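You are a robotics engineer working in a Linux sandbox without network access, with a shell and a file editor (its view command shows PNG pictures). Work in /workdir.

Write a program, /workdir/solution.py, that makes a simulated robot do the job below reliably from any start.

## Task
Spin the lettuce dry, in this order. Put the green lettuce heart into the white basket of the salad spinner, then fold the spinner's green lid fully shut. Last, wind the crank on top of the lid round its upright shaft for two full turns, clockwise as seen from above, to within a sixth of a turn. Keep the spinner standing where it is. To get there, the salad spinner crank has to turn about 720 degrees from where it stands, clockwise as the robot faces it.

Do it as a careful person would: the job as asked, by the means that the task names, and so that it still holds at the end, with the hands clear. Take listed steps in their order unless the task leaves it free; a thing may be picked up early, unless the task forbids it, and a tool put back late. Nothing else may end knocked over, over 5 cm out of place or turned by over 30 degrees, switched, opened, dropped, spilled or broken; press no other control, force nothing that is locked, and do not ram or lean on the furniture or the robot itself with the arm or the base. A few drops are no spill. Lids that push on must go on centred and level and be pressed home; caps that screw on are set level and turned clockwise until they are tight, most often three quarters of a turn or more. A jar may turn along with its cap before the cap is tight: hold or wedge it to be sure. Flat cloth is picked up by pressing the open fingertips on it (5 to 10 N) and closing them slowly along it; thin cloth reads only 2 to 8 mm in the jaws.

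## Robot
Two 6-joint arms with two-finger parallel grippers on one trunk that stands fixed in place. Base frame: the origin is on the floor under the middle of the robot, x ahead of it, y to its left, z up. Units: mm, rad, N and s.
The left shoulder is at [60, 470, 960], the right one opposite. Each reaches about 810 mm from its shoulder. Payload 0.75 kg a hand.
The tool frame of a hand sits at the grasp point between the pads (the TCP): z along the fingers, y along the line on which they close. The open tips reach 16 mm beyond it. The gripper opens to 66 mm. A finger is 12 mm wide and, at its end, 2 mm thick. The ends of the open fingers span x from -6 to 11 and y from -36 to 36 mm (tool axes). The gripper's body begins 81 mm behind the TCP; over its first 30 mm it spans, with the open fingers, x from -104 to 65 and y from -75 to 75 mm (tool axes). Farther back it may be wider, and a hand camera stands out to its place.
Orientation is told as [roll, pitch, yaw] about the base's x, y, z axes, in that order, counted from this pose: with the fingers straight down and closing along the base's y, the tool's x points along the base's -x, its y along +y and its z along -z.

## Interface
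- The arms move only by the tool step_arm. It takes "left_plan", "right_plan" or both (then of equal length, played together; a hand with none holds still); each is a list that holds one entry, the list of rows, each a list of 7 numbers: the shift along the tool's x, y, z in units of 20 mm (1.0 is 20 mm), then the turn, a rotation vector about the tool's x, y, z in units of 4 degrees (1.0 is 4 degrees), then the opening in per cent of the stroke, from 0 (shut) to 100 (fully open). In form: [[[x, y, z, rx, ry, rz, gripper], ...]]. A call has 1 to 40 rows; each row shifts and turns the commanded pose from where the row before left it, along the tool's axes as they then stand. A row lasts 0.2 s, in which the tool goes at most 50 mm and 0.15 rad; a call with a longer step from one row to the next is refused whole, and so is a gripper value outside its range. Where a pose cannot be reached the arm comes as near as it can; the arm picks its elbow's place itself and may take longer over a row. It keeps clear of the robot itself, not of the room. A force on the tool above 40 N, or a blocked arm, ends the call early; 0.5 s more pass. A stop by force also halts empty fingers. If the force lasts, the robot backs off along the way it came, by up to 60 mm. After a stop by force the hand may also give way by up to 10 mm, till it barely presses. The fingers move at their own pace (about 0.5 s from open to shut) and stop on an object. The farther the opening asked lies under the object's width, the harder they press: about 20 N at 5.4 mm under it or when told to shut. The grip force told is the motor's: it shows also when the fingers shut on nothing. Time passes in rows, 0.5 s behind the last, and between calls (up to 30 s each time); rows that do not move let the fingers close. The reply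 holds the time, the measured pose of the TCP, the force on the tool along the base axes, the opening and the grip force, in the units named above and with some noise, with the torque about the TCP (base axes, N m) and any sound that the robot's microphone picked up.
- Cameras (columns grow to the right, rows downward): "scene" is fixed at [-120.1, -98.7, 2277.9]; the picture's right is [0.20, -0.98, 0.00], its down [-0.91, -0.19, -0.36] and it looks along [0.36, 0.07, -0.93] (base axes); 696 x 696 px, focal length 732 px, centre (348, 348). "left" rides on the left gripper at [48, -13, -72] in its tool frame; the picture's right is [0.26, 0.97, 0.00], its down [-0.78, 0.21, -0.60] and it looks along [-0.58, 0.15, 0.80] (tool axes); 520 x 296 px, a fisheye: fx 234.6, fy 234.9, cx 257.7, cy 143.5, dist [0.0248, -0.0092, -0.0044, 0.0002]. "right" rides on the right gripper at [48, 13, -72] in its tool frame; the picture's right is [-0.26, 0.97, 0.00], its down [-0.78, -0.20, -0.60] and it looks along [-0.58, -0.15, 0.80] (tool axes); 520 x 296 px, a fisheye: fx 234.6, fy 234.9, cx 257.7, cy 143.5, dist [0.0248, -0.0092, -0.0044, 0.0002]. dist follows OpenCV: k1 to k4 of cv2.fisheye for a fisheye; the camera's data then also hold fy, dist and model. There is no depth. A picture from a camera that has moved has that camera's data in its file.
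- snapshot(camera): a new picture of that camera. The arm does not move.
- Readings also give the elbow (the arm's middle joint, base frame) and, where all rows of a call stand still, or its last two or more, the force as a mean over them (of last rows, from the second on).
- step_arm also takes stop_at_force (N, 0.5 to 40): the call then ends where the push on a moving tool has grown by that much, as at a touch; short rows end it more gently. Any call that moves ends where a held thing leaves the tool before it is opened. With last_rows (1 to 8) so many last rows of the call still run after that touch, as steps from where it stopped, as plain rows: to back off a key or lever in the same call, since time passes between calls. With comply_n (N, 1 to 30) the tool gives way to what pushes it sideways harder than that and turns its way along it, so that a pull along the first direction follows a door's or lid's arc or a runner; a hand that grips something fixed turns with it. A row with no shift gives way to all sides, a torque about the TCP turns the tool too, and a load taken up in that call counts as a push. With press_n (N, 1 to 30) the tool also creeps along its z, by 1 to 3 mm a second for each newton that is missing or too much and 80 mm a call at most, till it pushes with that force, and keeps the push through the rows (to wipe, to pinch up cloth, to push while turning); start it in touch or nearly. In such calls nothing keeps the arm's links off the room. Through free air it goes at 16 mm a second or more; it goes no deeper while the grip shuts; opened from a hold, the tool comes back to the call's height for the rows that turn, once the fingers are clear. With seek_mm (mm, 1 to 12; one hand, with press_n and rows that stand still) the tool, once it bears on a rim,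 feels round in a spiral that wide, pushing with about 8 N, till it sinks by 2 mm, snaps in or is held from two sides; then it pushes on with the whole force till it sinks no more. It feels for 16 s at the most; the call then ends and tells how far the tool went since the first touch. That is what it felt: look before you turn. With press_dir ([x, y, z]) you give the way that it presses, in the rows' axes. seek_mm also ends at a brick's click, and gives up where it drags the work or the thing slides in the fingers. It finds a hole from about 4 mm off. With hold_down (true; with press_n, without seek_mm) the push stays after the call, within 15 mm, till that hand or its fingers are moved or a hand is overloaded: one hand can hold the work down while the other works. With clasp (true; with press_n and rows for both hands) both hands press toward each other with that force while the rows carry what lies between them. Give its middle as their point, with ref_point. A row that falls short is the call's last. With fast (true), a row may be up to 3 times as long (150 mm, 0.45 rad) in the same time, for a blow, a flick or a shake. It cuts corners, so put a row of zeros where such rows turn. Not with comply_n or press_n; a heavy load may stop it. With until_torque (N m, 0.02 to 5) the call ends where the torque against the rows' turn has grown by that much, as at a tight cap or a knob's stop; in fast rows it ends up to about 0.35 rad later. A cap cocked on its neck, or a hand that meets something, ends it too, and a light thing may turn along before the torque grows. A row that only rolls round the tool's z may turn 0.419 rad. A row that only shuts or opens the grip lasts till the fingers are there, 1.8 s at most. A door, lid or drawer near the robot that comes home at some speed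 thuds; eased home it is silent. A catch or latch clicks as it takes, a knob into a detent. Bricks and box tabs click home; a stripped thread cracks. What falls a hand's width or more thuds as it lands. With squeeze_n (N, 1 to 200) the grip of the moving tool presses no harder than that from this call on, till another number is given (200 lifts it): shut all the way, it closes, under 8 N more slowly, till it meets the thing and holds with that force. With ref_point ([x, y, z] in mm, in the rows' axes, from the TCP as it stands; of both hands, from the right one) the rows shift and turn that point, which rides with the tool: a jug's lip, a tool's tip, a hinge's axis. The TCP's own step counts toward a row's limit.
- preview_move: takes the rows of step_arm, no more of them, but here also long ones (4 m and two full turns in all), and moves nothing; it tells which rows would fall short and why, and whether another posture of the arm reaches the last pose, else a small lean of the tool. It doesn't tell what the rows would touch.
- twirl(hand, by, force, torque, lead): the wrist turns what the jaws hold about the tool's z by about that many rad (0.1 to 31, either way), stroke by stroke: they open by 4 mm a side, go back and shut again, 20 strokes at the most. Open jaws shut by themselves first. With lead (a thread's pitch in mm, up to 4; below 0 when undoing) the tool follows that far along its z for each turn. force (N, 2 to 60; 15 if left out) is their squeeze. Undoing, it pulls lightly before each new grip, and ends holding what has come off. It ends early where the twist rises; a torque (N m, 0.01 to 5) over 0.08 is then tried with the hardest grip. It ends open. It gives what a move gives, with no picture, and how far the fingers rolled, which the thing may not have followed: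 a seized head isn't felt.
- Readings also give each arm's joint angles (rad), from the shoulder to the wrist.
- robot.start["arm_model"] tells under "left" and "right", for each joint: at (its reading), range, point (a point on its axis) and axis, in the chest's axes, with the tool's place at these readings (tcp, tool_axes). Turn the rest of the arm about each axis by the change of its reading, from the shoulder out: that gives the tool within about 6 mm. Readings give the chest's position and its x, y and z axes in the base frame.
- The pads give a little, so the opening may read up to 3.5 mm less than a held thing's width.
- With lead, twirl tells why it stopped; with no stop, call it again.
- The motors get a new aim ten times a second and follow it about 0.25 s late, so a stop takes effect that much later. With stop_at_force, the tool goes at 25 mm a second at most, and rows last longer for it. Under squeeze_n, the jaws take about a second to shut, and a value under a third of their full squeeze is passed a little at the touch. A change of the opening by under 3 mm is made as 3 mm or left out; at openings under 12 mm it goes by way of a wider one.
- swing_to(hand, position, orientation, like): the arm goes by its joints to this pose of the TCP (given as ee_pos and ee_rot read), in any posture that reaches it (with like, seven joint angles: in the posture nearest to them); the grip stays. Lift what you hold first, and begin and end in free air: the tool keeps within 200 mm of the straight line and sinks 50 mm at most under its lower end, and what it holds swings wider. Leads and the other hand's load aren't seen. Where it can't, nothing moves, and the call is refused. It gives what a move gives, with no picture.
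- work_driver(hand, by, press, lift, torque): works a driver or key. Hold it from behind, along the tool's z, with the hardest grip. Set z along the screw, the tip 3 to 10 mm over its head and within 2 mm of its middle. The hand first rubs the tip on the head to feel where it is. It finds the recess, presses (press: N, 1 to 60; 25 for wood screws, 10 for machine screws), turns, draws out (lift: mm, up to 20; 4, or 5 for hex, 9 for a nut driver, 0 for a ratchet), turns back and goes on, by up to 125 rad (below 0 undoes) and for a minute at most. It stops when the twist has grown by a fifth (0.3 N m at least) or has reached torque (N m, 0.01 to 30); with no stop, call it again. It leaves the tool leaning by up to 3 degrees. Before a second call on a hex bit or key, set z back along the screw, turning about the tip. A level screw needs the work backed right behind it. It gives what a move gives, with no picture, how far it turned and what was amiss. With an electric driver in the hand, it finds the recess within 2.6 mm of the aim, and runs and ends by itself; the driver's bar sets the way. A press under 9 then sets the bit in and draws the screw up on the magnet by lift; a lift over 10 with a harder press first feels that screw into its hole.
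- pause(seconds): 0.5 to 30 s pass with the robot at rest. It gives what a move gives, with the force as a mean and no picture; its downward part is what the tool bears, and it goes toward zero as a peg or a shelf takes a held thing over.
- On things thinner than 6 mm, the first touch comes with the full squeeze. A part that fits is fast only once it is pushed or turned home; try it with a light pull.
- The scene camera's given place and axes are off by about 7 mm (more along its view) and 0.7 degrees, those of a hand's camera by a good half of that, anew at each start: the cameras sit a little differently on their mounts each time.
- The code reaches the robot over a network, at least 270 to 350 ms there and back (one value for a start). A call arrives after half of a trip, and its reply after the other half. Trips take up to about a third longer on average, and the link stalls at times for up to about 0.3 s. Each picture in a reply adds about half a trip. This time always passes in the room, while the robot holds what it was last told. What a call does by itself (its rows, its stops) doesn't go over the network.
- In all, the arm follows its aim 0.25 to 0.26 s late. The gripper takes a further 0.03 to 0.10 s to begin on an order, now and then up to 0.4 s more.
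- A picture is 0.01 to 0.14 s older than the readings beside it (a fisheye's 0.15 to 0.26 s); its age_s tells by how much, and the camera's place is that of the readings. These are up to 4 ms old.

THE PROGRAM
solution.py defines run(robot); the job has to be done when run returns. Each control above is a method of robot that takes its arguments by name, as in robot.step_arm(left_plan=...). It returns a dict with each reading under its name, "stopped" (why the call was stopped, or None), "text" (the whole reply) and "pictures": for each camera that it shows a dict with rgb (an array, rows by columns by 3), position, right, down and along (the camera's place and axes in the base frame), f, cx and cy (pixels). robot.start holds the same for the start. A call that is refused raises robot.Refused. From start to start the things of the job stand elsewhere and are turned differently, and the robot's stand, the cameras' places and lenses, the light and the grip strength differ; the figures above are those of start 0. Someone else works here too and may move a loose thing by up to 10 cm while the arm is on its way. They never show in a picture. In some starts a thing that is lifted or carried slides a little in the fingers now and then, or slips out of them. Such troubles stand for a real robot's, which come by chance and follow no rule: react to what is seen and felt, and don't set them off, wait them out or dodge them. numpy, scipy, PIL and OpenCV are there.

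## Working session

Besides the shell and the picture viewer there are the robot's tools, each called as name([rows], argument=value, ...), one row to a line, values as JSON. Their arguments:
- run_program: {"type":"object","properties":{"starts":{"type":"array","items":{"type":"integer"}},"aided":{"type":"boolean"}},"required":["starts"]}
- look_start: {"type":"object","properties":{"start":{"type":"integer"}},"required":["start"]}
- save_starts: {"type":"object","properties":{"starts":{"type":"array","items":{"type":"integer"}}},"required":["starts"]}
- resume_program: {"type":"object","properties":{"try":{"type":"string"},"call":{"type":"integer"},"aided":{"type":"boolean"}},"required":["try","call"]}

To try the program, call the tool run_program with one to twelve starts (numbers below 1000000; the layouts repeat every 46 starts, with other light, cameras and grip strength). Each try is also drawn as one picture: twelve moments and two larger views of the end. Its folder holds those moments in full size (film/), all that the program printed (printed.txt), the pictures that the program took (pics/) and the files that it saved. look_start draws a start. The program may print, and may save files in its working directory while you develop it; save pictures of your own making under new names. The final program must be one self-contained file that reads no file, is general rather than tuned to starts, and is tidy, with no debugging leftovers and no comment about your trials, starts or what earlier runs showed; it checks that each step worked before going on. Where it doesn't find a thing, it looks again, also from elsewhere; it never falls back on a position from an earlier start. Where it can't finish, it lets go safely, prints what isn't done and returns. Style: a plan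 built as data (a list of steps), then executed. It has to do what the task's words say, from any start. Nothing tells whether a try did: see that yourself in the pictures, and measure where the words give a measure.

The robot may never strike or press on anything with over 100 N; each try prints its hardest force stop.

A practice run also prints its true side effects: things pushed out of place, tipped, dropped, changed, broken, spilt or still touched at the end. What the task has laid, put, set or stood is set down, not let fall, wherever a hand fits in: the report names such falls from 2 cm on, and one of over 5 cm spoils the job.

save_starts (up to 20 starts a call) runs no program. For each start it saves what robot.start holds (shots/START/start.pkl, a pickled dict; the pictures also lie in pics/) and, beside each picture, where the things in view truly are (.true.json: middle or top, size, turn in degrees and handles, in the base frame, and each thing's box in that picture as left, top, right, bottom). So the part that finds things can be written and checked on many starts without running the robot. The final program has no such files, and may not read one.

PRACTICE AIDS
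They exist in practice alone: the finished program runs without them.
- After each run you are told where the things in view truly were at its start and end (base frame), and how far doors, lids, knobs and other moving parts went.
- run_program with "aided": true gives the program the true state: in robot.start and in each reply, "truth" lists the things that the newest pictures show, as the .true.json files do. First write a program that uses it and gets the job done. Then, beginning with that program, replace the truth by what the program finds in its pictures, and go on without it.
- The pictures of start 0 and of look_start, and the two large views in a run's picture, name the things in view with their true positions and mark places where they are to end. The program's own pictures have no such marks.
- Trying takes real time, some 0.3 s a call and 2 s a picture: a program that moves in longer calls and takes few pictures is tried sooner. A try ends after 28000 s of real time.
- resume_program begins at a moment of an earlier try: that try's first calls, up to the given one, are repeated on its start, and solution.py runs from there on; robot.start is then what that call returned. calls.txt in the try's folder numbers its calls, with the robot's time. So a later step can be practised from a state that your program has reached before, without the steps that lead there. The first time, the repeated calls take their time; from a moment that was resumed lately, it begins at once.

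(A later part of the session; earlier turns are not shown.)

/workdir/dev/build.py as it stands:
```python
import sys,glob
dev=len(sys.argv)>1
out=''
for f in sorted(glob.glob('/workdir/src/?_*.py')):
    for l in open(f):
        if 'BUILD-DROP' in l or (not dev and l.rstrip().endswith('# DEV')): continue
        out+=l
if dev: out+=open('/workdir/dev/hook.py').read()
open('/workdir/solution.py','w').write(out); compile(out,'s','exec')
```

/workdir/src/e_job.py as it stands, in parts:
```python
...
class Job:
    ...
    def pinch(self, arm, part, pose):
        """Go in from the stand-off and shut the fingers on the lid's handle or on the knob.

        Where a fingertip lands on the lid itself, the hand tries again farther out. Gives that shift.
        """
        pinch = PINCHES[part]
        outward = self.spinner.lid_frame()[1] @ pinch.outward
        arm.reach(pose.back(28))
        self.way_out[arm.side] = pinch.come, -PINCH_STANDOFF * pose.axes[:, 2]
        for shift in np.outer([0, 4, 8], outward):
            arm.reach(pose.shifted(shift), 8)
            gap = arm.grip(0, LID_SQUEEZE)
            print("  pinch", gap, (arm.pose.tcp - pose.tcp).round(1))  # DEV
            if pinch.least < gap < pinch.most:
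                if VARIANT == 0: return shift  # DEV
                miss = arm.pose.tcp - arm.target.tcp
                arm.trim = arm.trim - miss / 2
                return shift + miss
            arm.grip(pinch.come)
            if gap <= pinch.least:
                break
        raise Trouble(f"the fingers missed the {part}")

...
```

```bash
cd /workdir && cat src/b_vision.py
```

```text
from a_geometry import *  # BUILD-DROP


# ---------------------------------------------------------------- seeing

# The likely errors of an arm: of its six joint readings, and of its camera's place and turn on the hand.
ARM_DOUBT = np.r_[[0.02] * 3, [0.045] * 3, 4, 4, 5, [0.007] * 3]
# How much they change from one posture to the next.
ARM_DRIFT = np.r_[[0.003] * 6, [0] * 6]
# The likely errors of the spinner's x, y, z and turn, by what has happened since it was measured.
SEARCHED, FOUND, FOLDED, WOUND = (np.array(doubt, float) for doubt in
                                  ((50, 50, 10, 0.3), (14, 14, 2, 0.02), (15, 15, 0.3, 0.2), (3, 3, 0.1, 0.03)))
# The room's greys lean a little toward brown.
USUAL_TINT = np.array([0.055, 0.0, -0.065])


def colour_cast(rgb):
    """By how much a picture's greys are too red and too blue, as a factor for each channel."""
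    pixels = rgb[::3, ::3].reshape(-1, 3)
    pixels = pixels[(pixels.min(1) > 35) & (pixels.max(1) < 245)]
    tints, grey = np.log(pixels / pixels[:, 1:2]), np.zeros(3)
    for _ in range(4):
        grey = np.median(np.r_[tints[length(tints - grey) < 0.25], [grey]], 0)
    return np.exp(grey - USUAL_TINT)


class View:
    """One picture with its camera."""

    def __init__(self, picture, cast=None):
        self.position = np.array(picture["position"], float)
        self.axes = np.array([picture["right"], picture["down"], picture["along"]], float).T
        self.focal = np.array([picture["f"], picture.get("fy", picture["f"])], float)
        self.middle = np.array([picture["cx"], picture["cy"]], float)
        self.fisheye = picture.get("dist")
        self.blockers = NO_BALLS
        rgb = cv2.GaussianBlur(np.asarray(picture["rgb"], np.float32), (0, 0), 0.7)
        self.cast = colour_cast(rgb) if cast is None else cast
        r, g, b = np.moveaxis(rgb / self.cast, -1, 0)
        self.size = np.array(g.shape[::-1])
        self.green = np.clip(np.minimum(3 * (g - r), g - b) / (g + 25) * 4 - 0.15, 0, 1)
        self.wood = np.clip(np.minimum(3 * (r - g), r - b) / (r + 25) * 4 - 0.15, 0, 1) - self.green
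        pale = np.sqrt(np.minimum(g, np.minimum(r, b)))
        self.white = pale / np.percentile(pale, 99)

    def corrected(self, _):
        return self

    def own(self, balls):
        """The balls in the camera's own frame."""
        return np.c_[(balls[:, :3] - self.position) @ self.axes, balls[:, 3]]

    def bent(self, angle):
        return 1 + sum(k * angle ** (2 * i + 2) for i, k in enumerate(self.fisheye))

    def pixels(self, points):
        own = (points - self.position) @ self.axes
        if self.fisheye is None:
            return own[..., :2] / np.maximum(own[..., 2:], 1) * self.focal + self.middle
        side = length(own[..., :2]) + 1e-9
        angle = np.minimum(np.arctan2(side, own[..., 2]), 1.5)
        return own[..., :2] * (angle * self.bent(angle) / side)[..., None] * self.focal + self.middle

    def rays(self, pixels):
        flat = (pixels - self.middle) / self.focal
        if self.fisheye is None:
            return unit(xyz(flat[..., 0], flat[..., 1], 1) @ self.axes.T)
        angle = radius = length(flat)
        for _ in range(5):
            angle = radius / self.bent(angle)
        flat = unit(flat) * np.sin(angle)[..., None]
        return xyz(flat[..., 0], flat[..., 1], np.cos(angle)) @ self.axes.T

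    def on_level(self, pixels, z):
        rays = self.rays(pixels)
        return self.position + rays * (z - self.position[2]) / np.minimum(rays[..., 2:], -1e-3)

    def shows(self, pixels):
        """Which pixels lie inside the picture and beside the camera's own fingers."""
        free = np.all((pixels > 2) & (pixels < self.size - 3), -1)
        if self.fisheye is not None:
            free &= length(pixels - self.middle) < 0.49 * self.size[0]
            rays = self.rays(pixels) @ self.axes
            free &= np.all(length(np.cross(rays[..., None, :], self.blockers[:, :3])) > self.blockers[:, 3] + 2, -1)
        return free

    def sample(self, channel, pixels):
        return ndimage.map_coordinates(channel, np.moveaxis(pixels[..., ::-1], -1, 0), order=1, mode="nearest")

    def lid_in_line(self, spinner, points, margin=0.0, before=False):
        """Which lines of sight to the points meet the lid's disc (with before: on their way there)."""
        origin, axes = spinner.lid_frame()
        eye, way = (self.position - origin) @ axes, (points - self.position) @ axes
        met = np.zeros(points.shape[:-1], bool)
        for height in np.linspace(LID_UNDER - margin, LID_TOP + margin, 5):
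            share = (height - eye[2]) / np.where(np.abs(way[..., 2]) < 1e-6, 1e-6, way[..., 2])
            inside = length(eye[:2] + share[..., None] * way[..., :2]) < LID_R + margin
            met |= inside & (share > 0) & ((share < 1) | (not before))
        return met


class HandView(View):
    """A picture from a hand's camera. The eye is that camera in the tool frame, where the balls block it."""

    def __init__(self, picture, shoulder, eye, balls):
        super().__init__(picture, eye.cast)
        axes = self.axes @ eye.axes.T
        self.joints = arm_joints(shoulder, self.position - axes @ eye.position, axes)
        self.shoulder, self.eye, self.blockers = shoulder, eye, eye.own(balls)
        self.error = np.zeros(len(ARM_DOUBT))

    def corrected(self, change):
        """The same picture, taken by an arm whose errors are larger by that change."""
        view = copy.copy(self)
        view.error = self.error + change
        tcp, axes = arm_frames(self.shoulder, self.joints + view.error[:6])[2:]
        view.position = tcp + axes @ (self.eye.position + view.error[6:9])
        view.axes = axes @ from_rotvec(view.error[9:]) @ self.eye.axes
        return view


# Points of an outline, the way along it, the way out of the part, and what marks it in a picture.
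Outline = namedtuple("Outline", "points along out channel ridge on_lid")


def drum_outline(eye, radii, heights, count):
    """Silhouette of an upright drum seen from eye: its points, the way along it and the way out."""
    angles = np.arange(count) * 2 * np.pi / count
    out = circle(1, 0, angles)
    slant = unit(out + UP * (radii[0] - radii[1]) / (heights[1] - heights[0]))
    faces_eye = np.sum(slant * (eye - circle(radii[1], heights[1], angles)), -1) > 0
    upper = faces_eye != (eye[2] > np.mean(heights))
    points = circle(np.where(upper, radii[1], radii[0]), np.where(upper, heights[1], heights[0]), angles)
    return points, np.cross(UP, out), slant + np.where(upper, 1, -1)[:, None] * UP


def bowl_outlines(view, spinner):
    """The bowl's silhouette, the basket's white ring and the edge of its floor."""
    eye = (view.position - spinner.at) @ turn(2, spinner.yaw)
    angles = np.arange(48) * np.pi / 24
    out = circle(1, 0, angles)
    floor = circle(FLOOR_R, FLOOR_Z, angles)
    at_rim = floor + (eye - floor) * (RING_Z - FLOOR_Z) / (eye[2] - FLOOR_Z)
    seen = length(at_rim[:, :2]) < RING_R - 8
    parts = [(drum_outline(eye, (FOOT_R, BOWL_R), (FOOT_Z, BOWL_TOP), 48), False),
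             ((circle(RING_R, RING_Z, angles), np.cross(UP, out), out), True),
             ((floor[seen], np.cross(UP, out[seen]), out[seen]), False)]
    axes = turn(2, spinner.yaw)
    return [Outline(spinner.body_points(p), a @ axes.T, o @ axes.T, "white", ridge, False) for (p, a, o), ridge in parts]


def lid_outlines(view, spinner):
    """The silhouettes of the lid's disc and of its handle."""
    origin, axes = spinner.lid_frame()
    eye = (view.position - origin) @ axes
    points, along, out = drum_outline(eye, (LID_R, LID_R), (LID_UNDER, LID_TOP), 90)
    clear = np.abs(points[:, 0]) > 24
    disc = Outline(spinner.lid_points(points[clear]), along[clear] @ axes.T, out[clear] @ axes.T, "green", False, True)
    legs = xyz(np.repeat([-BAR_HALF, BAR_HALF], 3), BAR_Y + np.tile([8, 12, 16], 2), BAR_Z)
    middles = np.tile(np.r_[xyz(np.linspace(-17, 17, 8), BAR_Y, BAR_Z), legs], (2, 1))
    along = np.tile(np.repeat(np.eye(3)[:2], [8, 6], 0), (2, 1))
    out = unit(np.cross(along, eye - middles)) * np.repeat([1, -1], 14)[:, None]
    clear = ~view.lid_in_line(spinner, spinner.lid_points(middles + (BAR_R + 2) * out), 1.0)
    points, along, out = (middles + BAR_R * out)[clear], along[clear], out[clear]
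    return [disc, Outline(spinner.lid_points(points), along @ axes.T, out @ axes.T, "green", False, True)]


def across(view, outline):
    """Unit vectors across an outline and across the line of sight, pointing out of the part."""
    way = unit(np.cross(outline.along, outline.points - view.position))
    return way * np.sign(np.sum(way * outline.out, -1))[:, None]


def contrast(view, outline, shifts, width):
    """For each shift of the outline, by how much its inside outshines its outside."""
    if not len(outline.points):
        return np.zeros(len(shifts))
    points, step = outline.points + shifts[:, None], width * across(view, outline)
    channel = getattr(view, outline.channel)
    inner, outer = view.pixels(points - step), view.pixels(points + step)
    seen = np.all((outer > 0) & (outer < view.size), -1)
    return np.mean((view.sample(channel, inner) - view.sample(channel, outer)) * seen, -1)


def edge_matches(view, spinner, outline, reach):
    """Look across an outline for its edge: points, pixels found, pixel normals, and how many were in view."""
    pixels = view.pixels(outline.points)
    way = unit(view.pixels(outline.points + outline.along) - pixels)
    normal = way[:, ::-1] * [1, -1]
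    scale = np.sum(normal * (view.pixels(outline.points + across(view, outline)) - pixels), -1)
    normal *= np.sign(scale)[:, None]
    seen = view.shows(pixels)
    if not outline.on_lid:
        seen &= ~view.lid_in_line(spinner, outline.points, 4.0, before=True)
    offsets = np.arange(-reach, reach + 0.1, 0.5)
    line = pixels[:, None] + offsets[:, None] * normal[:, None]
    step = (np.maximum(np.abs(scale) * 5, 2) if outline.ridge else np.full(len(scale), 1.5))[:, None, None] * normal[:, None]
    channel = getattr(view, outline.channel)
    inner, outer = view.sample(channel, line - step), view.sample(channel, line + step)
    answer = view.sample(channel, line) - (inner + outer + np.abs(inner - outer) / 2) / 2 if outline.ridge else inner - outer
    best = np.argmax(answer * np.exp(-0.5 * (offsets / reach) ** 2), 1)
    rows = np.arange(len(best))
    found = line[rows, best]
    good = seen & view.shows(found) & (answer[rows, best] > (0.2 if outline.on_lid else 0.04))
    return outline.points[good], found[good], normal[good], seen.sum()


Fit = namedtuple("Fit", "spinner view lid_share bowl_share count change information surprise")


def fit_spinner(first_view, first, doubt, reach, change=0.0):
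    """Move the spinner's model onto its edges in a picture, searching reach pixels round them.

    This changes the spinner's place and turn and, for a hand's view, the errors of that arm, each as
    far as their covariance, the doubt, allows.
    """
    def take(change):
        return first_view.corrected(change[4:]), replace(first, at=first.at + change[:3], yaw=first.yaw + change[3])

    steps, known = 1e-3 * np.sqrt(np.diag(doubt)), np.linalg.inv(doubt)
    change = change + np.zeros(len(doubt))
    for reach in np.geomspace(reach, 3, 8):
        view, spinner = take(change)
        outlines = [o for o in lid_outlines(view, spinner) + bowl_outlines(view, spinner) if len(o.points)]
        matches = [edge_matches(view, spinner, o, reach) for o in outlines]
        points, found, normal = (np.concatenate([m[i] for m in matches]) for i in range(3))
        local = (points - spinner.at) @ turn(2, spinner.yaw)

        def misses(change):
            view, spinner = take(change)
            return np.sum((view.pixels(spinner.body_points(local)) - found) * normal, -1)

        miss = misses(change)
        slope = np.stack([misses(change + step) - miss for step in np.diag(steps)], -1) / steps
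        for _ in range(4):
            weighted = slope.T / (1 + (miss / max(1.0, reach / 5)) ** 2) / max(2.5, reach / 2) ** 2
            change = change - np.linalg.solve(weighted @ slope + known, weighted @ miss + known @ change)
            miss = misses(change)
    fitting = np.abs(miss) < 1.5
    on_lid = np.concatenate([np.full(len(m[0]), o.on_lid) for o, m in zip(outlines, matches)])
    shares = [np.sum(fitting & (on_lid == part)) / max(20, sum(m[3] for o, m in zip(outlines, matches) if o.on_lid == part))
              for part in (True, False)]
    view, spinner = take(change)
    return Fit(spinner, view, *shares, int(fitting.sum()), change, weighted @ slope, change @ known @ change)


def fit_by_hand(view, spinner, doubt):
    """The best of several fits, which start with the spinner or the wrist a little off to each side."""
    starts = [0.0]
    for index, enough, sizes in ((0, 8, [1.3]), (1, 8, [1.3]), (3, 0.05, [0.8, 1.6, 2.4]), (7, 0.02, [1.4]), (8, 0.02, [1.4])):
        spread = np.sqrt(doubt[index, index])
        starts += [side * size * doubt[index] / spread for size in sizes for side in (-1, 1) if spread > enough]
    fits = [fit_spinner(view, spinner, doubt, 8)] + [fit_spinner(view, spinner, doubt, 22, start) for start in starts]
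    return max(fits, key=lambda fit: fit.count - fit.surprise / 2)


def crank_angle(view, spinner):
    """The crank's angle on the lid at which the wooden knob shows best, and how well it shows."""
    origin, axes = spinner.lid_frame()
    eye = (view.position - origin) @ axes
    shifts = xyz(*grid(np.arange(-9, 10, 1.5), [-2, 0, 2]), 0)
    finds = []
    for angle in np.arange(54) * np.pi / 27:
        foot, moves = circle(CRANK_R, 0, angle), shifts @ turn(2, angle).T
        if view.lid_in_line(spinner, spinner.lid_points(foot + KNOB_TOP * UP), before=True):
            continue
        points, along, out = drum_outline(eye - foot, (KNOB_R - 2, KNOB_R), (KNOB_FOOT, KNOB_TOP), 24)
        outline = Outline(spinner.lid_points(points + foot), along @ axes.T, out @ axes.T, "wood", False, True)
        score = np.mean([contrast(view, outline, moves @ axes.T, width) for width in (1.5, 3, 6)], 0)
        x, y, _ = foot + moves[np.argmax(score)]
        finds.append((np.arctan2(y, x), score.max()))
    return max(finds, key=lambda find: find[1], default=(0.0, 0.0))


def search_spinner(view, lid):
    """Search the whole table top for the spinner: the bowl's circle first, then the lid round it."""
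    xs, ys = np.arange(220, 780, 8.0), np.arange(-440, 440, 8.0)
    probe = Spinner(xyz(450, 0, 0), 0.0, lid)
    places = xyz(*grid(xs, ys), 0)
    if lid > 0:
        rim, _, floor = bowl_outlines(view, probe)
        score = 2 * contrast(view, rim, places - probe.at, 8) + contrast(view, floor, places - probe.at, 8)
    else:
        score = contrast(view, lid_outlines(view, probe)[0], places - probe.at, 8)
    score = score.reshape(len(xs), len(ys))
    peaks = np.flatnonzero(score == ndimage.maximum_filter(score, 7))
    shifts = xyz(*grid([-8, 0, 8], [-8, 0, 8]), 0)
    guesses = []
    for peak in peaks[np.argsort(-score.ravel()[peaks])[:4]]:
        for yaw in np.arange(0, 2 * np.pi, 0.07):
            guess = Spinner(places[peak], yaw, lid)
            disc, handle = (contrast(view, o, shifts, 5) for o in lid_outlines(view, guess))
            guesses.append((score.ravel()[peak] + np.max(disc + 0.3 * handle), guess))
    return max(guesses, key=lambda g: g[0])[1]


Leafy = namedtuple("Leafy", "middle heading size ray angle")


def green_things(view, spinner, level):
    """Green patches other than the lid, as they would lie at a level: middle, heading and size."""
    labels, count = ndimage.label(ndimage.binary_opening(view.green > 0.4))
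    things = []
    for label in range(1, count + 1):
        pixels = np.argwhere(labels == label)[:, ::-1].astype(float)
        if len(pixels) < 25:
            continue
        if spinner is not None:
            margin = 12.0 if view.fisheye is not None else 7.0
            hinge = spinner.body_points(xyz(0, HINGE_Y - 5, HINGE_Z - 12))
            rays = view.rays(pixels)
            mine = view.lid_in_line(spinner, view.position + rays, margin)
            for part in (hinge, spinner.bar()):
                mine |= length(np.cross(rays, part - view.position)) < 28 + margin
            pixels = pixels[~mine]
        if len(pixels) < 25:
            continue
        rays = view.rays(pixels)
        ray = unit(rays.mean(0))
        middle = view.on_level(view.pixels(view.position + ray), level)
        slant = ray[:2] / min(ray[2], -0.05)
        aside = (rays / (rays @ ray)[:, None] - ray) * length(middle - view.position)
        shadow = np.cov((aside[:, :2] - np.outer(aside[:, 2], slant)).T)
        spread, ways = np.linalg.eigh(shadow - np.outer(slant, slant) * (0.9 * LETTUCE_R) ** 2 / 4)
        things.append(Leafy(middle, np.arctan2(ways[1, 1], ways[0, 1]), 4 * np.sqrt(np.maximum(spread[::-1], 8)), ray,
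                            4 * np.linalg.eigvalsh(np.cov(rays.T))[-1] ** 0.5))
    return things


def spot_lettuce(view, spinner, level=LETTUCE_Z, near=None, within=np.inf):
    """The green patch that is most like the lettuce in size, or None."""
    def misfit(thing):
        return length(np.log(thing.size / [70, 42])) + (0 if near is None else length(thing.middle - near) / 300)

    things = [t for t in green_things(view, spinner, level)
              if 25 < t.size[0] < 130 and 10 < t.size[1] < 85 and 100 < t.middle[0] < 900 and abs(t.middle[1]) < 700
              and (near is None or length(t.middle - near) < within)]
    return min(things, key=misfit, default=None)


def held_middle(view, expected):
    """Where the lettuce in the other hand is: the point on its line of sight nearest to the expected one."""
    far = length(expected - view.position)
    rays = [thing.ray for thing in green_things(view, None, 0.0) if 20 < thing.angle * far < 110]
    misses = [length(view.position + far * ray - expected) for ray in rays]
    if min(misses, default=np.inf) > 45:
        raise Trouble("the lettuce does not show in the other hand")
    ray = rays[int(np.argmin(misses))]
    print("  held", (view.position + ray * (ray @ (expected - view.position)) - expected).round(1))  # DEV
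    return view.position + ray * (ray @ (expected - view.position))
```

```bash
cd /workdir && cat src/d_choose.py; cat dev/faults.py; cat dev/hook.py; cat dev/brief.sh
```

```text
from c_arm import *  # BUILD-DROP


# ---------------------------------------------------------------- choosing hand poses

GRIP_DEPTH, PICK_STANDOFF, RELEASE_GAP = 5.0, 100.0, 60.0
TAKE_SHORT, TAKE_STANDOFF = 8.0, 120.0
PINCH_STANDOFF = 75.0
CAGE_Z, LONGEST_STROKE = 46.0, np.radians(250)
# How far the TCP stays short of a part, the openings to come and to go with, the gaps that hold the part,
# and the way from the lid out to it.
Pinch = namedtuple("Pinch", "short come go least most outward")
PINCHES = {"handle": Pinch(4.0, 31.0, 22.0, 4.0, 16.0, (0, -1, 0)),
           "crank": Pinch(-3.0, 60.0, 50.0, 14.0, 34.0, (0, 0, 1))}
Choice = namedtuple("Choice", "score arm pose detail")


def best_of(choices, what):
    best = max(choices, key=lambda choice: choice.score)
    if not np.isfinite(best.score):
        raise Trouble(f"no arm pose for {what}")
    return best


def search(judge, low, high, count=3000):
    """Seek the numbers between low and high that judge scores best. Gives the score and the numbers."""
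    rng = np.random.default_rng(1)
    low, high = np.array(low, float), np.array(high, float)
    tries = rng.uniform(low, high, (count, len(low)))
    for spread in (0.1, 0.05, 0.025, 0):
        scores = judge(*tries.T)
        order = np.argsort(-scores)[:12]
        score, best = scores[order[0]], tries[order]
        nearby = np.repeat(best, 40, 0) + rng.normal(size=(480, len(low))) * spread * (high - low)
        tries = np.r_[best, nearby.clip(low, high)]
    return score, best[0]


def bearing(arm, point):
    way = point - arm.shoulder
    return np.arctan2(way[..., 1], way[..., 0])


def flipped(value):
    """No turn or half a turn about the fingers, by the sign of a searched number."""
    return turn(2, np.pi * (value > 0))


def choose_view(arm, spinner, points, distance, balls, near=None, from_above=False, unlike=()):
    """A pose from which the hand's camera shows the points, from about the distance, unlike some postures."""
    middle = points.mean(0)
    usual = arm.joints(arm.pose if near is None else near)

    def poses(toward, tilt, yaw, left, down, far):
        axes = leaning(bearing(arm, middle) + toward, tilt, bearing(arm, middle) + yaw)
        way = arm.eye.rays(arm.eye.middle + np.stack([left, down], -1))
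        return Pose(middle - rotated(axes, arm.eye.position + way * (far * distance)[..., None]), axes)

    def judge(*numbers):
        pose = poses(*numbers)
        room = arm.room(pose, arm.shape(STROKE), spinner, (), balls)
        free = (room > 35) & (too_low(pose.tcp - 40 * UP) == 0)
        shown = np.zeros(len(room))
        local = (points - pose.tcp[free, None]) @ pose.axes[free]
        shown[free] = arm.eye.shows(arm.eye.pixels(local)).mean(-1)
        slant = length(unit(pose.tcp + rotated(pose.axes, arm.eye.position) - middle)[:, :2])
        score = (100 * shown + np.minimum(room, 70) / 3 - 20 * numbers[-1] - 8 * arm.strain(pose)
                 - 4 * length(arm.joints(pose) - usual) - 100 * from_above * slant ** 2)
        if len(unlike):
            apart = np.minimum(np.abs(arm.joints(pose)[:, None] - unlike), [0.4, 0.4, 0.5, 0.8, 0.6, 2.0])
            score += 10 * apart.sum(-1).min(-1)
        return np.where(free, score, -np.inf)

    score, numbers = search(judge, (-1.5, 0, -np.pi, -50, -90, 0.9), (1.5, 1.3, np.pi, 50, 20, 1.6), 1500)
    return Choice(score, arm, poses(*numbers), None)


def choose_pick(arm, spinner, lettuce, balls):
    """A grip across the lettuce, as upright as reach and room allow."""
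    def poses(toward, tilt, skew, flip):
        axes = leaning(toward, tilt, lettuce.heading + skew) @ flipped(flip)
        lift = 20 * np.abs(axes[..., 2, 1])
        return Pose(lettuce.middle - axes[..., 2] * (GRIP_DEPTH + lift)[..., None], axes)

    def judge(toward, tilt, skew, flip):
        pose = poses(toward, tilt, skew, flip)
        shape = arm.shape(STROKE)
        room = np.min([arm.room(pose.back(by), shape, spinner, ("table",), balls) for by in (0, 50, PICK_STANDOFF)], 0)
        room = np.minimum(room, arm.room(pose, arm.shape(STROKE, tips=False), None))
        return (np.minimum(room, 28) - 14 * tilt - 50 * np.abs(pose.axes[:, 2, 1]) - 40 * skew ** 2
                - 10 * arm.strain(pose) - 2 * length(arm.joints(pose) - arm.joints(arm.pose)))

    score, numbers = search(judge, (-np.pi, 0, -0.6, -1), (np.pi, 1.05, 0.6, 1), 6000)
    return Choice(score, arm, poses(*numbers), None)


def choose_set_down(arm, spinner, load, balls, floor=None):
    """A pose that rests the load on a floor, by default the basket's.

    The detail is the pose above it, from which the hand goes in, and the hand's clearance on that way.
    """
    floor = spinner.at + FLOOR_Z * UP if floor is None else floor
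    hand, shape = arm.shape(RELEASE_GAP), arm.shape(RELEASE_GAP, load=load)

    def lowest(axes, parts):
        return np.min(axes[..., 2, :] @ parts[:, :3].T - parts[:, 3], -1)

    def poses(toward, tilt, yaw, x, y, drop, slant):
        axes = leaning(bearing(arm, floor) + toward, tilt, yaw)
        middle = rotated(axes, load[:, :3].mean(0))
        tcp = floor + xyz(x - middle[..., 0], y - middle[..., 1], drop - lowest(axes, load))
        way = UP * (1 - slant)[..., None] - axes[..., 2] * slant[..., None]
        return Pose(tcp, axes), way / way[..., 2:] * (BOWL_TOP - FLOOR_Z + 35)

    def judge(*numbers):
        pose, way = poses(*numbers)
        room = np.full(len(way), np.inf)
        for share in (0, 1, 0.15, 0.3, 0.5, 0.75):
            left = room > -20
            here = arm.room(pose.shifted(way * share).pick(left), shape, spinner, ("table",), balls)
            room[left] = np.minimum(room[left], here)
        _, tilt, _, x, y, drop, _ = numbers
        height = pose.tcp[:, 2] - floor[2]
        fall = height + rotated(pose.axes, load[:, :3].mean(0))[:, 2] - LETTUCE_R
        scrape = np.maximum(3 - height - lowest(pose.axes, hand), 0)
        strain = np.maximum(arm.strain(pose), arm.strain(pose.shifted(way)))
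        return np.minimum(room, 24) - 0.4 * fall - 0.5 * drop - 3 * tilt - (x ** 2 + y ** 2) / 400 - 8 * strain - scrape

    score, numbers = search(judge, (-1.8, 0, -np.pi, -26, -26, 2, 0), (1.8, 1.0, np.pi, 26, 26, 12, 1), 5000)
    pose, way = poses(*numbers)
    room = arm.room(pose.shifted(np.outer([0, 0.25, 0.5], way)), hand, spinner, ("table",))
    return Choice(score, arm, pose, (pose.shifted(way), room.min()))


def choose_handover(giver, taker, spinner):
    """Poses for both hands: the taker's fingers come along the lettuce, across the giver's fingers."""
    def poses(x, y, z, toward, tilt, yaw, side, pitch, flip):
        middle, axes = xyz(x, y, z), leaning(toward, tilt, yaw)
        facing = axes @ flipped(side) @ turn(1, -np.pi / 2 - pitch) @ turn(2, np.pi / 2) @ flipped(flip)
        return Pose(middle - rotated(axes, giver.load[:, :3].mean(0)), axes), Pose(middle, facing).back(TAKE_SHORT)

    def judge(*numbers):
        give, take = poses(*numbers)
        room = np.full(len(give.tcp), np.inf)
        for arm, pose in ((giver, give), (taker, take), (taker, take.back(TAKE_STANDOFF)), (giver, give.back(70))):
            left = room > 0
            room[left] = np.minimum(room[left], arm.room(pose.pick(left), arm.shape(STROKE), spinner))
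        left = room > 0
        ours, theirs = (arm_balls(arm.shoulder, arm.joints(pose.pick(left)), gripper_balls(arm.eye.position[1]))
                        for arm, pose in ((giver, give), (taker, take)))
        apart = length(ours[0][:, :, None] - theirs[0][:, None]) - ours[1][:, None] - theirs[1]
        room[left] = np.minimum(room[left], 1.5 * apart.min((1, 2), initial=np.inf))
        x, y, z, _, _, _, _, pitch, _ = numbers
        eye = take.back(60).tcp + rotated(take.axes, taker.eye.position)
        behind = eye[:, None] + unit(xyz(x, y, z) - eye)[:, None] * np.arange(160, 600, 40)[:, None]
        lid_behind = np.maximum(LID_R + 70 - length(behind - spinner.lid_frame()[0]).min(1), 0)
        return (np.minimum(room, 50) - (z - TABLE_Z) / 12 - np.abs(400 - x) / 8 - 15 * pitch - lid_behind / 3
                - 12 * (giver.strain(give) + taker.strain(take)) - 3 * length(giver.joints(give) - giver.joints(giver.pose)))

    score, numbers = search(judge, (280, -160, 880, -np.pi, 0, -np.pi, -1, 0.1, -1),
                            (560, 160, 1300, np.pi, 1.7, np.pi, 1, 0.5, 1), 60000)
    return Choice(score, taker, *poses(*numbers)[::-1])


def lid_hold(spinner, part, lid, roll, lean, flip):
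    """The pose that pinches the lid's handle or the crank's knob, rolled round it and leant along it."""
    spinner = replace(spinner, lid=lid)
    rolled = turn(0, -np.pi / 2 - roll) if part == "handle" else turn(2, spinner.crank + roll) @ FINGERS_DOWN
    axes = spinner.lid_frame()[1] @ rolled @ turn(1, lean) @ flipped(flip)
    return Pose((spinner.bar() if part == "handle" else spinner.knob()) + 0 * axes[..., 2], axes).back(PINCHES[part].short)


def choose_lid_hold(arm, spinner, part, balls):
    """A hold that lasts from the open to the shut lid. The detail gives the pose for a spinner and angle."""
    def pose_at(spinner, lid, roll, more_roll, lean, more_lean, flip):
        done = 1 - lid / LID_OPEN
        return lid_hold(spinner, part, lid, roll + more_roll * done, lean + more_lean * done, flip)

    def judge(*numbers):
        roll, more_roll, lean, more_lean, _ = numbers = np.array(numbers)
        steepest = np.maximum(np.abs(lean), np.abs(lean + more_lean))
        score = -6 * np.abs(more_roll) - 10 * np.abs(more_lean) - 8 * steepest ** 2
        allowed = steepest < 0.95
        if part == "handle":
            in_loop = np.maximum(roll, roll + more_roll)
            allowed &= in_loop < np.radians(106)
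            score -= (10 * np.maximum(in_loop - 1.3, 0) + 6 * steepest * np.maximum(np.sin(in_loop), 0)
                      + 10 * np.maximum(np.abs(roll) - 0.6, 0))
        room, strain = np.where(allowed, np.inf, -np.inf), np.zeros(len(roll))
        stages = [(lid, 0, 24) for lid in np.linspace(0, LID_OPEN, 9)[[0, 8, 4, 2, 6, 1, 3, 5, 7]]]
        for lid, back, gap in stages + [(LID_OPEN, 0, 50), (LID_OPEN, PINCH_STANDOFF, 50), (0, 55, 24)]:
            left = room > -10
            pose = pose_at(spinner, lid, *numbers[:, left]).back(back)
            here = arm.room(pose, arm.shape(gap, tips=False), replace(spinner, lid=lid), (part,), balls)
            room[left], strain[left] = np.minimum(room[left], here), np.maximum(strain[left], arm.strain(pose))
        return score + 1.5 * np.minimum(room, 22) - 5 * strain

    rolls = ((-1.2, -0.3), (1.85, 2.0)) if part == "handle" else ((-0.15, 0), (0.15, 0))
    score, numbers = search(judge, (*rolls[0], -0.95, -0.6, -1), (*rolls[1], 0.95, 0.6, 1), 6000)
    return Choice(score, arm, pose_at(spinner, LID_OPEN, *numbers), (part, lambda *now: pose_at(*now, *numbers)))


def knob_cage(arm, spinner, turned, flip, lead=0.0):
    """For turns of the crank, poses with a finger before and one behind the knob, as upright as reach allows."""
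    crank = spinner.crank + turned
    tcp = spinner.lid_points(circle(CRANK_R, CAGE_Z, crank) + circle(lead, 0, crank + np.pi / 2))
    toward, tilts = bearing(arm, tcp), np.linspace(0, 0.85, 86)
    strain = arm.strain(Pose(tcp[:, None], leaning(toward[:, None], tilts, toward[:, None])))
    tilt = tilts[np.argmin(tilts + 1.5 * strain, 1)]
    return Pose(tcp, leaning(toward, tilt, spinner.yaw + crank) @ flipped(flip))


def choose_stroke(arm, spinner, by, balls):
    """The longest part of a turn of the crank that the wrist can roll along with. The detail is the turn and the flip."""
    turned = np.linspace(0, np.clip(by, -LONGEST_STROKE, LONGEST_STROKE), 50)
    choices = []
    for flip in (-1, 1):
        poses = knob_cage(arm, spinner, turned, flip, np.sign(by) * np.minimum(np.arange(50), 18))
        free = arm.room(poses, arm.shape(STROKE, tips=False), spinner, ("crank",), balls) > 0
        count = np.argmin(np.r_[free, False])
        score = abs(turned[count - 1]) if count > 1 else -np.inf
        choices.append(Choice(score, arm, poses.pick(0), (turned[count - 1], flip)))
    return max(choices, key=lambda choice: choice.score)


def choose_winder(arm, spinner):
    """How well an arm reaches all round the crank."""
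    poses = knob_cage(arm, spinner, np.arange(24) * np.pi / 12, 1)
    tilt, toward = np.arccos(np.clip(-poses.axes[:, 2, 2], -1, 1)), bearing(arm, poses.tcp)
    strain = arm.strain(Pose(poses.tcp, leaning(toward, tilt, toward)))
    return Choice(-np.max(tilt + strain) if strain.max() < 1 else -np.inf, arm, None, None)

_FAULTS={}
def _once(name,when,pre=None,post=None):
    old=getattr(Job,name); st={'n':0}
    def new(self,*a,**k):
        st['n']+=1; fire=st['n']==when
        if fire and pre: print('  FAULT before',name); pre(self)
        r=old(self,*a,**k)
        if fire and post: print('  FAULT after',name); post(self)
        return r
    setattr(Job,name,new)
    for i,s in enumerate(PLAN):
        if s.act is old: PLAN[i]=s._replace(act=new)
def _shift_lettuce(dx,dy):
    def f(j): j.lettuce=j.lettuce._replace(middle=j.lettuce.middle+[dx,dy,0])
    return f
def _shift_spinner(dx,dy,dyaw=0):
    def f(j): j.spinner=replace(j.spinner,at=j.spinner.at+[dx,dy,0],yaw=j.spinner.yaw+dyaw); j.found_at=j.found_at+[dx,dy,0]
    return f
def _drop(j):
    a=j.holder(); a.opening=STROKE; a.play([a.target]*3); a.opening=0
def _drop_on_way(share):
    old=Arm.play; st={'done':False}
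    def new(self,poses,**k):
        if len(self.load) and len(poses)>14 and not st['done']:
            st['done']=True; n=int(len(poses)*share); old(self,poses[:n]); print('  FAULT drop at',self.pose.tcp.round())
            self.opening=STROKE; old(self,[self.target]*2); self.opening=0; self.start_anew(False); raise Trouble('held thing left')
        return old(self,poses,**k)
    Arm.play=new
def _blind_scene():
    old=Job.scene
    def new(self):
        v=old(self); v.green=v.green*0; v.white=v.white*0; return v
    Job.scene=new
def _deaf():
    Job.clicked=lambda s:False
def _no_basket():
    def f(j): raise Trouble('test')
    for i,s in enumerate(PLAN):
        if s.act is Job.set_lettuce_down: PLAN[i]=s._replace(act=f)
def _inject(k):
    print('  FAULT kind',k)
    if k==0: _once('find_lettuce',1,post=_shift_lettuce(70,-70)); _once('pick_lettuce',1,post=_shift_spinner(-60,60,0.2)); _deaf()
    if k==1: _once('pick_lettuce',1,post=_drop); _once('set_lettuce_down',1,post=_shift_spinner(70,-50,-0.2))
    if k==2: _drop_on_way(0.4); _once('push_knob_round',1,post=_shift_spinner(50,50))
    if k==3: _blind_scene()
    if k==4: _no_basket()
    if k==5: _drop_on_way(0.65)
_run2=run
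def run(robot):
    import os; print('  cwd',os.getcwd())
    v=View(robot.start['pictures']['scene']); p=search_spinner(v,LID_OPEN)
    key=min(_KEYS,key=lambda k:length(np.array(k[:2])-p.at[:2])+200*abs(wrapped(np.radians(k[2])-p.yaw)))
    _inject(key[3]); _run2(robot)
_KEYS=[(369,73,-135,0),(398,-101,-26,1),(438,20,58,2),(347,6,174,3),(458,60,100,4),(361,13,-70,5)]


import pickle as _pickle
class _Spy:
    def __init__(s,r): s.r=r; s.start=r.start; s.Refused=r.Refused; s.log=[]; s.last=r.start; s.n=0; s.moves=[]
    def __getattr__(s,name):
        def call(**kw):
            o=getattr(s.r,name)(**kw); s.n+=1
            if name=='snapshot':
                d={k:v for k,v in s.last.items() if k not in('arm_model','text')}; d['pictures']=o['pictures']; d['truth']=o.get('truth'); d['n']=s.n
                if _job and hasattr(_job[0],'spinner'):
                    d['spinner']=_job[0].spinner and dict(_job[0].spinner.__dict__); d['doubt']=_job[0].doubt.copy()
                    d['error']={a.side:a.error for a in _job[0].arms}; d['load']={a.side:a.load for a in _job[0].arms}
                s.log.append(d)
                T={t['name']:t for t in (d['truth'] or [])}
                cam=list(o['pictures'])[0]
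                if cam!='scene' and 'salad spinner crank' in T and 'salad spinner' in T and T['salad spinner lid']['now']<5:
                    a=[a for a in _job[0].arms if a.side==cam][0]; k=T['salad spinner crank']; ang=np.radians(T['salad spinner']['yaw']+k['now'])
                    print('      lag',np.degrees(wrapped(2*(ang-np.arctan2(a.pose.axes[1,0],a.pose.axes[0,0])))/2).round(),'crank',k['now'],'h',(a.pose.tcp[2]-874-_job[0].spinner.at[2]).round(),T['salad spinner']['centre'],T['salad spinner']['yaw'],'est',np.degrees(wrapped(_job[0].spinner.yaw)).round())
                elif cam!='scene' and 'salad spinner lid' in T and 'salad spinner' in T and T['salad spinner lid']['now']<94.5:
                    print('      lid',T['salad spinner lid']['now'],T.get('salad spinner crank',{}).get('now'),T['salad spinner']['centre'],T['salad spinner']['yaw'],T['salad spinner']['tilt'])
                if T: _calls.write(f"{s.n} truth "+' | '.join(f"{k[-7:]} {t.get('now',t['centre'])} {t.get('yaw','')} {t.get('tilt','')} {t.get('handles','')}" for k,t in T.items() if 'salad' in k or 'lettuce' in k)+'\n')
            elif 'time_s' in o:
                s.last=o
                for side in('left','right'):
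                    if side+'_plan' in kw or kw.get('hand')==side:
                        a=[a for a in _job[0].arms if a.side==side][0]; h=a.heard; a.note(o); a.heard=h
                        odd=[l for l in o['text'].split('\n') if not l.startswith(('stops so far','left_','right_','chest','time','left joints','right joints'))]
                        _calls.write(f"{s.n} t{o['time_s']} {side} {name} n{len(kw.get(side+'_plan',[[]])[0])} {a.pose.tcp.round(1)} miss {(a.pose.tcp-a.target.tcp).round(1)} F{o[side+'_ft_force']} gap {o[side+'_finger_gap']} {odd}\n"); _calls.flush()
                        if name=='step_arm':
                            p=a.aim; qs=[a.joints(p)]
                            for r in kw[side+'_plan'][0][::-1]:
                                ax=p.axes@from_rotvec(-np.radians(4)*np.array(r[3:6])); p=Pose(p.tcp-20*ax@np.array(r[:3]),ax); qs.append(a.joints(p))
                            s.moves.append(dict(n=s.n,side=side,cmd=np.array(qs[::-1]),read=a.joints(a.read),gap=a.gap,load=len(a.load),odd=odd,force=o[side+'_ft_force'],grip=o[side+'_finger_force']))
                        if odd: print('  !',s.n,odd)
            return o
        return call
_job=[]; _init=Job.__init__
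def _i(s,r): _job.append(s); _init(s,r)
Job.__init__=_i; _run=run; _calls=open('moves.txt','w')
def run(robot):
    np.set_printoptions(legacy='1.25',suppress=True,linewidth=200)
    spy=_Spy(robot)
    try: _run(spy)
    finally: _pickle.dump(spy.log,open('log.pkl','wb')); _pickle.dump(spy.moves,open('moves.pkl','wb'))
_print=print; _dev=open('dev.txt','w')
def print(*a):
    _print(*a,file=_dev,flush=True)
    if not str(a[0]).startswith((' ','STEP')): _print(*a)
#!/bin/bash
for r in "$@"; do echo "== $r"; grep -v "^STEP" $r/dev.txt | awk '/^  seen/{ gsub(/[\[\]]/," "); if($9<30||$10>12) print "  seen",$2,$3,$4,$5,"yaw",$6,"sh",$7,$8,"n",$9,"surp",$10; next} {print}' | cut -c1-150; done
```

```bash
cd /workdir && sed -i '/if VARIANT == 0/d' src/e_job.py && python3 - <<'E'
p='/workdir/src/e_job.py'
s=open(p).read()
old='''        Where a fingertip lands on the lid itself, the hand tries again farther out. Gives that shift.
'''
new='''        Where a fingertip lands on the lid itself, the hand tries again farther out. Gives how far from
        the pose the fingers have taken hold.
'''
assert old in s
s=s.replace(old,new)
open(p,'w').write(s)
E
python3 dev/build.py dev; cat dev/faults.py >> solution.py; python3 -c "compile(open('solution.py').read(),'s','exec')"; ls runs | tail -8
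```

```text
016_start94
016_start96
017_start100
017_start25
017_start31
017_start61
017_start74
017_start9
```

run_program(starts=[138], aided=true)

```text
start 138: the program ran to its end; ended at 374 s after 166 calls; force stops 8, the hardest at 40 N; side effects: none; picture: runs/018_start138/film.png
truly, at the start (base frame, mm): lettuce heart middle [404.0, -215.0, 766.0]; salad spinner middle [375.0, 67.0, 806.0], turned -135.0 degrees; salad spinner lid middle [462.0, -20.0, 1001.0], turned to 95.0 degrees (shut 0.0, open 95.0); salad spinner crank middle [465.0, -76.0, 996.0], turned to 0.0 degrees (shut 0.0, open 360.0)
truly, at the end (base frame, mm): lettuce heart middle [390.0, 92.0, 774.0]; salad spinner middle [375.0, 68.0, 806.0], turned -136.0 degrees; salad spinner lid middle [368.0, 75.0, 870.0], turned to -0.0 degrees (shut 0.0, open 95.0); salad spinner crank middle [343.0, 47.0, 912.0], turned to 0.2 degrees (shut 0.0, open 360.0)
truly, parts that move: salad spinner lid turns from 0 (shut) to 95 (open) degrees: 95 at the start, -0 to 95 on the way, -0 at the end; salad spinner crank turns from 0 (shut) to 360 (open) degrees: 0 at the start, 0 to 0.2 on the way, 0.2 at the end; salad spinner basket turns from 0 (shut) to 360 (open) degrees: 0.1 at the start, 0.1 to 0.7 on the way, 0.7 at the end
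set the lettuce down in the basket: the spinner has been moved
fold the lid shut: left arm: stopped in row 2 (left hand): the force on the tool passed its limit at 40 N (the readings are from after the stop); the commanded pose is now the measured one
fold the lid shut: left arm: stopped in row 2 (left hand): the force on the tool passed its limit at 40 N (the readings are from after the stop); the commanded pose is now the measured one
fold the lid shut: left arm: stopped in row 2 (left hand): the force on the tool passed its limit at 40 N (the readings are from after the stop); the commanded pose is now the measured one
fold the lid shut: left arm: stopped in row 2 (left hand): the force on the tool passed its limit at 40 N (the readings are from after the stop); the commanded pose is now the measured one
fold the lid shut: left arm: stopped in row 2 (left hand): the force on the tool passed its limit at 40 N (the readings are from after the stop); the commanded pose is now the measured one
fold the lid shut: left arm: stopped in row 2 (left hand): the force on the tool passed its limit at 40 N (the readings are from after the stop); the commanded pose is now the measured one
Not done: fold the lid shut; wind the crank two turns clockwise; take the hands clear
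```

```bash
cd /workdir && cat runs/018_start138/dev.txt | cut -c1-190 | sed -n 1,140p
```

```text
  cwd /workdir/runs/018_start138
  FAULT kind 0
STEP find the spinner
STEP find the lettuce
  FAULT after find_lettuce
STEP share out the work between the hands
  room 18 right right
  seen right [11.2  0.5  0.1] 0.3 [  0.88   1.   202.  ] 1 dq [ 0.4 -0.3 -0.   0.6 -0.5 -1. ] [0.8 0.4 0.7]
  seen right [2.  1.9 0.1] 0.4 [  0.89   0.8  159.  ] 2 dq [ 0.   0.1  0.2  0.9 -0.6 -2. ] [-0.3  2.4 -1.2]
  seen right [ 0.  -1.1  0.1] 0.1 [  0.87   0.86 157.  ] 1 dq [ 0.   0.1  0.4  1.  -0.7 -2. ] [-0.8  2.1 -2.3]
STEP pick up the lettuce
  lettuce [ 408. -214.  768.] -160.0 [67. 50.] 79
  lettuce [ 399. -212.  768.] -164.0 [73. 43.] 9
  lettuce [ 397. -212.  768.] -164.0 [72. 43.] 1
  FAULT after pick_lettuce
STEP pass the lettuce to the hand that fits into the basket
STEP set the lettuce down in the basket
set the lettuce down in the basket: the spinner has been moved
STEP find the spinner
STEP find the lettuce
STEP share out the work between the hands
  room 18 right right
  seen left [ 0.7 -0.5 -0.2] -0.3 [  0.44   0.78 140.  ] 1 dq [ 0.2 -0.   0.  -1.3  1.1 -1.9] [-0.2 -0.2 -1.1]
  seen left [ 3.9 -2.3  0.4] 0.6 [  0.79   0.73 158.  ] 2 dq [-0.4 -0.2 -0.4 -0.9  0.9 -3.7] [0.1 0.3 2. ]
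  seen left [ 3.1 -2.6 -0.1] -0.0 [ 0.48  0.44 89.  ] 1 dq [-0.5 -0.3  0.1 -0.9  0.3 -3.7] [-2.7  0.8  1.8]
STEP pick up the lettuce
STEP pass the lettuce to the hand that fits into the basket
STEP set the lettuce down in the basket
  seen right [ 3.5  2.9 -0.4] 0.4 [ 0.7   0.69 34.  ] 2 dq [-0.4 -0.4  0.8  1.  -0.5 -2. ] [ 0.7  2.3 -4.3]
  ! 41 ['stopped in row 3 (right hand): the force on the tool passed its limit at 40 N (the readings are from after the stop); the commanded pose is now the measured one']
  ! 42 ['stopped in row 4 (right hand): the force on the tool passed its limit at 40 N (the readings are from after the stop); the commanded pose is now the measured one']
STEP fold the lid shut
  lid left handle 18
  seen left [ 1.4 -0.8 -0.5] -0.1 [  0.54   0.99 172.  ] 3 dq [ 0.1 -0.   0.1 -0.7  0.4 -4. ] [-3.9  0.9  1.9]
  seen left [ 0.8  0.  -0.3] -0.2 [  0.71   0.8  139.  ] 3 dq [ 0.2 -0.2  0.3 -0.7  0.3 -4.3] [-3.9 -1.3  2.9]
  pinch 9.8 [ 2.1 -1.9 -0.5]
  fold 77.0 [-1.8  0.6  0.4] 9.8
  fold 56.0 [-0.3 -1.2  1.6] 9.8
  fold 38.0 [-0.2 -1.7  3.1] 9.8
  fold 20.0 [ 0.4  1.3 -1.8] 9.8
  fold 4.0 [ 2.4 -0.7  1.1] 7.0
  ! 61 ['heard: click']
  shut click 0 [ 3.2 -0.5  3. ] 6.6
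  shut click 4 [ 3.3 -0.7  3. ] 6.6
  shut click 8 [ 3.4 -0.8  2.9] 6.6
  shut click 12 [ 3.8 -1.2  3. ] 6.6
  shut click 16 [ 5.  -2.2  2.8] 6.6
  ! 66 ['stopped in row 2 (left hand): the force on the tool passed its limit at 40 N (the readings are from after the stop); the commanded pose is now the measured one']
fold the lid shut: left arm: stopped in row 2 (left hand): the force on the tool passed its limit at 40 N (the readings are from after the stop); the commanded pose is now the measured one
STEP find the spinner
STEP find the lettuce
STEP share out the work between the hands
STEP pick up the lettuce
STEP pass the lettuce to the hand that fits into the basket
STEP set the lettuce down in the basket
STEP fold the lid shut
  lid left handle 18
      lag -2.0 crank 0.2 h 259.0 [375.0, 68.0, 806.0] -136.0 est -136.0
  seen left [10.1 -1.7  0. ] -0.6 [ 0.91  0.   81.  ] 1 dq [ 0.2 -0.1  0.3 -0.7  0.3 -4.3] [-4.  -1.6  3.6]
      lag 34.0 crank 0.2 h -1.0 [375.0, 68.0, 806.0] -136.0 est -137.0
  seen left [-0.3 -0.6 -0. ] 0.5 [ 0.9   0.45 61.  ] 1 dq [ 0.2 -0.   0.3 -0.8  0.2 -4.3] [-4.2 -1.8  3.6]
  pinch 9.8 [0.2 0.3 0.8]
  shut  0 [0. 0. 0.] 9.8
  shut  4 [ 0.1 -0.2 -0. ] 9.8
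  shut  8 [ 0.2 -0.3 -0.1] 9.8
  shut  12 [ 0.4 -0.5 -0.2] 9.8
  shut  16 [ 0.5 -0.8 -0.4] 9.8
  ! 85 ['stopped in row 2 (left hand): the force on the tool passed its limit at 40 N (the readings are from after the stop); the commanded pose is now the measured one']
fold the lid shut: left arm: stopped in row 2 (left hand): the force on the tool passed its limit at 40 N (the readings are from after the stop); the commanded pose is now the measured one
STEP find the spinner
STEP find the lettuce
STEP share out the work between the hands
STEP pick up the lettuce
STEP pass the lettuce to the hand that fits into the basket
STEP set the lettuce down in the basket
STEP fold the lid shut
  lid left handle 18
      lag -3.0 crank 0.2 h 255.0 [375.0, 68.0, 806.0] -136.0 est -136.0
  seen left [ 8.9 -1.   0. ] -0.0 [ 0.89  0.   81.  ] 1 dq [ 0.1  0.   0.4 -0.8  0.2 -4.3] [-4.2 -1.8  3.7]
      lag 39.0 crank 0.2 h -9.0 [375.0, 68.0, 806.0] -136.0 est -136.0
  seen left [ 0.5 -0.9  0. ] 0.1 [ 0.61  0.6  67.  ] 0 dq [ 0.2 -0.   0.4 -0.9  0.2 -4.3] [-4.2 -2.   3.7]
  pinch 9.8 [-0.1  0.5  0.3]
  shut  0 [-0.1  0.   0.1] 9.8
  shut  4 [ 0.1 -0.1 -0. ] 9.8
  shut  8 [ 0.1 -0.1 -0.1] 9.8
  shut  12 [ 0.3 -0.3 -0.2] 9.8
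  shut  16 [ 0.5 -0.5 -0.3] 9.8
  ! 104 ['stopped in row 2 (left hand): the force on the tool passed its limit at 40 N (the readings are from after the stop); the commanded pose is now the measured one']
fold the lid shut: left arm: stopped in row 2 (left hand): the force on the tool passed its limit at 40 N (the readings are from after the stop); the commanded pose is now the measured one
STEP find the spinner
STEP find the lettuce
STEP share out the work between the hands
STEP pick up the lettuce
STEP pass the lettuce to the hand that fits into the basket
STEP set the lettuce down in the basket
STEP fold the lid shut
  lid left handle 18
      lag -1.0 crank 0.2 h 256.0 [375.0, 68.0, 806.0] -136.0 est -136.0
  seen left [ 8.6 -2.1  0. ] -0.4 [ 0.86  0.   80.  ] 0 dq [ 0.1  0.   0.5 -0.9  0.2 -4.3] [-4.2 -2.   3.7]
      lag 38.0 crank 0.2 h -5.0 [375.0, 68.0, 806.0] -136.0 est -136.0
  seen left [ 0.8 -0.8 -0. ] 0.2 [ 0.84  0.45 76.  ] 0 dq [ 0.1 -0.   0.5 -0.9  0.2 -4.2] [-4.2 -2.2  3.7]
  pinch 9.8 [-1.1 -0.7  0.7]
  shut  0 [ 0. -0.  0.] 9.8
  shut  4 [ 0.  -0.1 -0.1] 9.8
  shut  8 [ 0.1 -0.2 -0.5] 9.8
  shut  12 [ 0.8 -1.4 -0.5] 10.1
  shut  16 [ 1.3 -2.1 -1. ] 10.5
  shut  20 [ 1.5 -2.4 -1.4] 10.9
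  ! 124 ['stopped in row 2 (left hand): the force on the tool passed its limit at 40 N (the readings are from after the stop); the commanded pose is now the measured one']
fold the lid shut: left arm: stopped in row 2 (left hand): the force on the tool passed its limit at 40 N (the readings are from after the stop); the commanded pose is now the measured one
STEP find the spinner
STEP find the lettuce
STEP share out the work between the hands
STEP pick up the lettuce
STEP pass the lettuce to the hand that fits into the basket
STEP set the lettuce down in the basket
STEP fold the lid shut
  lid left handle 18
      lag 28.0 crank 0.2 h 198.0 [375.0, 68.0, 806.0] -136.0 est -136.0
  seen left [ 9.3 -3.8 -0. ] -0.4 [ 0.78  0.   76.  ] 1 dq [ 0.1 -0.1  0.5 -0.9  0.2 -4.2] [-4.2 -2.1  3.6]
      lag 33.0 crank 0.2 h 1.0 [375.0, 68.0, 806.0] -136.0 est -136.0
  seen left [-0.  -0.3 -0. ] 0.0 [ 0.93  0.45 62.  ] 0 dq [ 0.1 -0.1  0.4 -0.9  0.2 -4.2] [-4.2 -2.2  3.6]
  pinch 9.8 [-0.3 -1.6  0.4]
  shut  0 [ 0.  -0.1 -0.1] 9.8
  shut  4 [ 0.  -0.1 -0. ] 9.8
  shut  8 [ 0.1 -0.3 -0.1] 9.8
  shut  12 [ 0.6 -0.9 -0.3] 9.8
  shut  16 [ 3.3 -3.6 -0.7] 7.8
  shut  20 [ 3.6 -4.  -1.1] 8.2
  ! 143 ['stopped in row 2 (left hand): the force on the tool passed its limit at 40 N (the readings are from after the stop); the commanded pose is now the measured one']
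fold the lid shut: left arm: stopped in row 2 (left hand): the force on the tool passed its limit at 40 N (the readings are from after the stop); the commanded pose is now the measured one
STEP find the spinner
STEP find the lettuce
STEP share out the work between the hands
STEP pick up the lettuce
STEP pass the lettuce to the hand that fits into the basket
STEP set the lettuce down in the basket
STEP fold the lid shut
  lid left handle 19
      lag 15.0 crank 0.2 h 285.0 [375.0, 68.0, 806.0] -136.0 est -137.0
```

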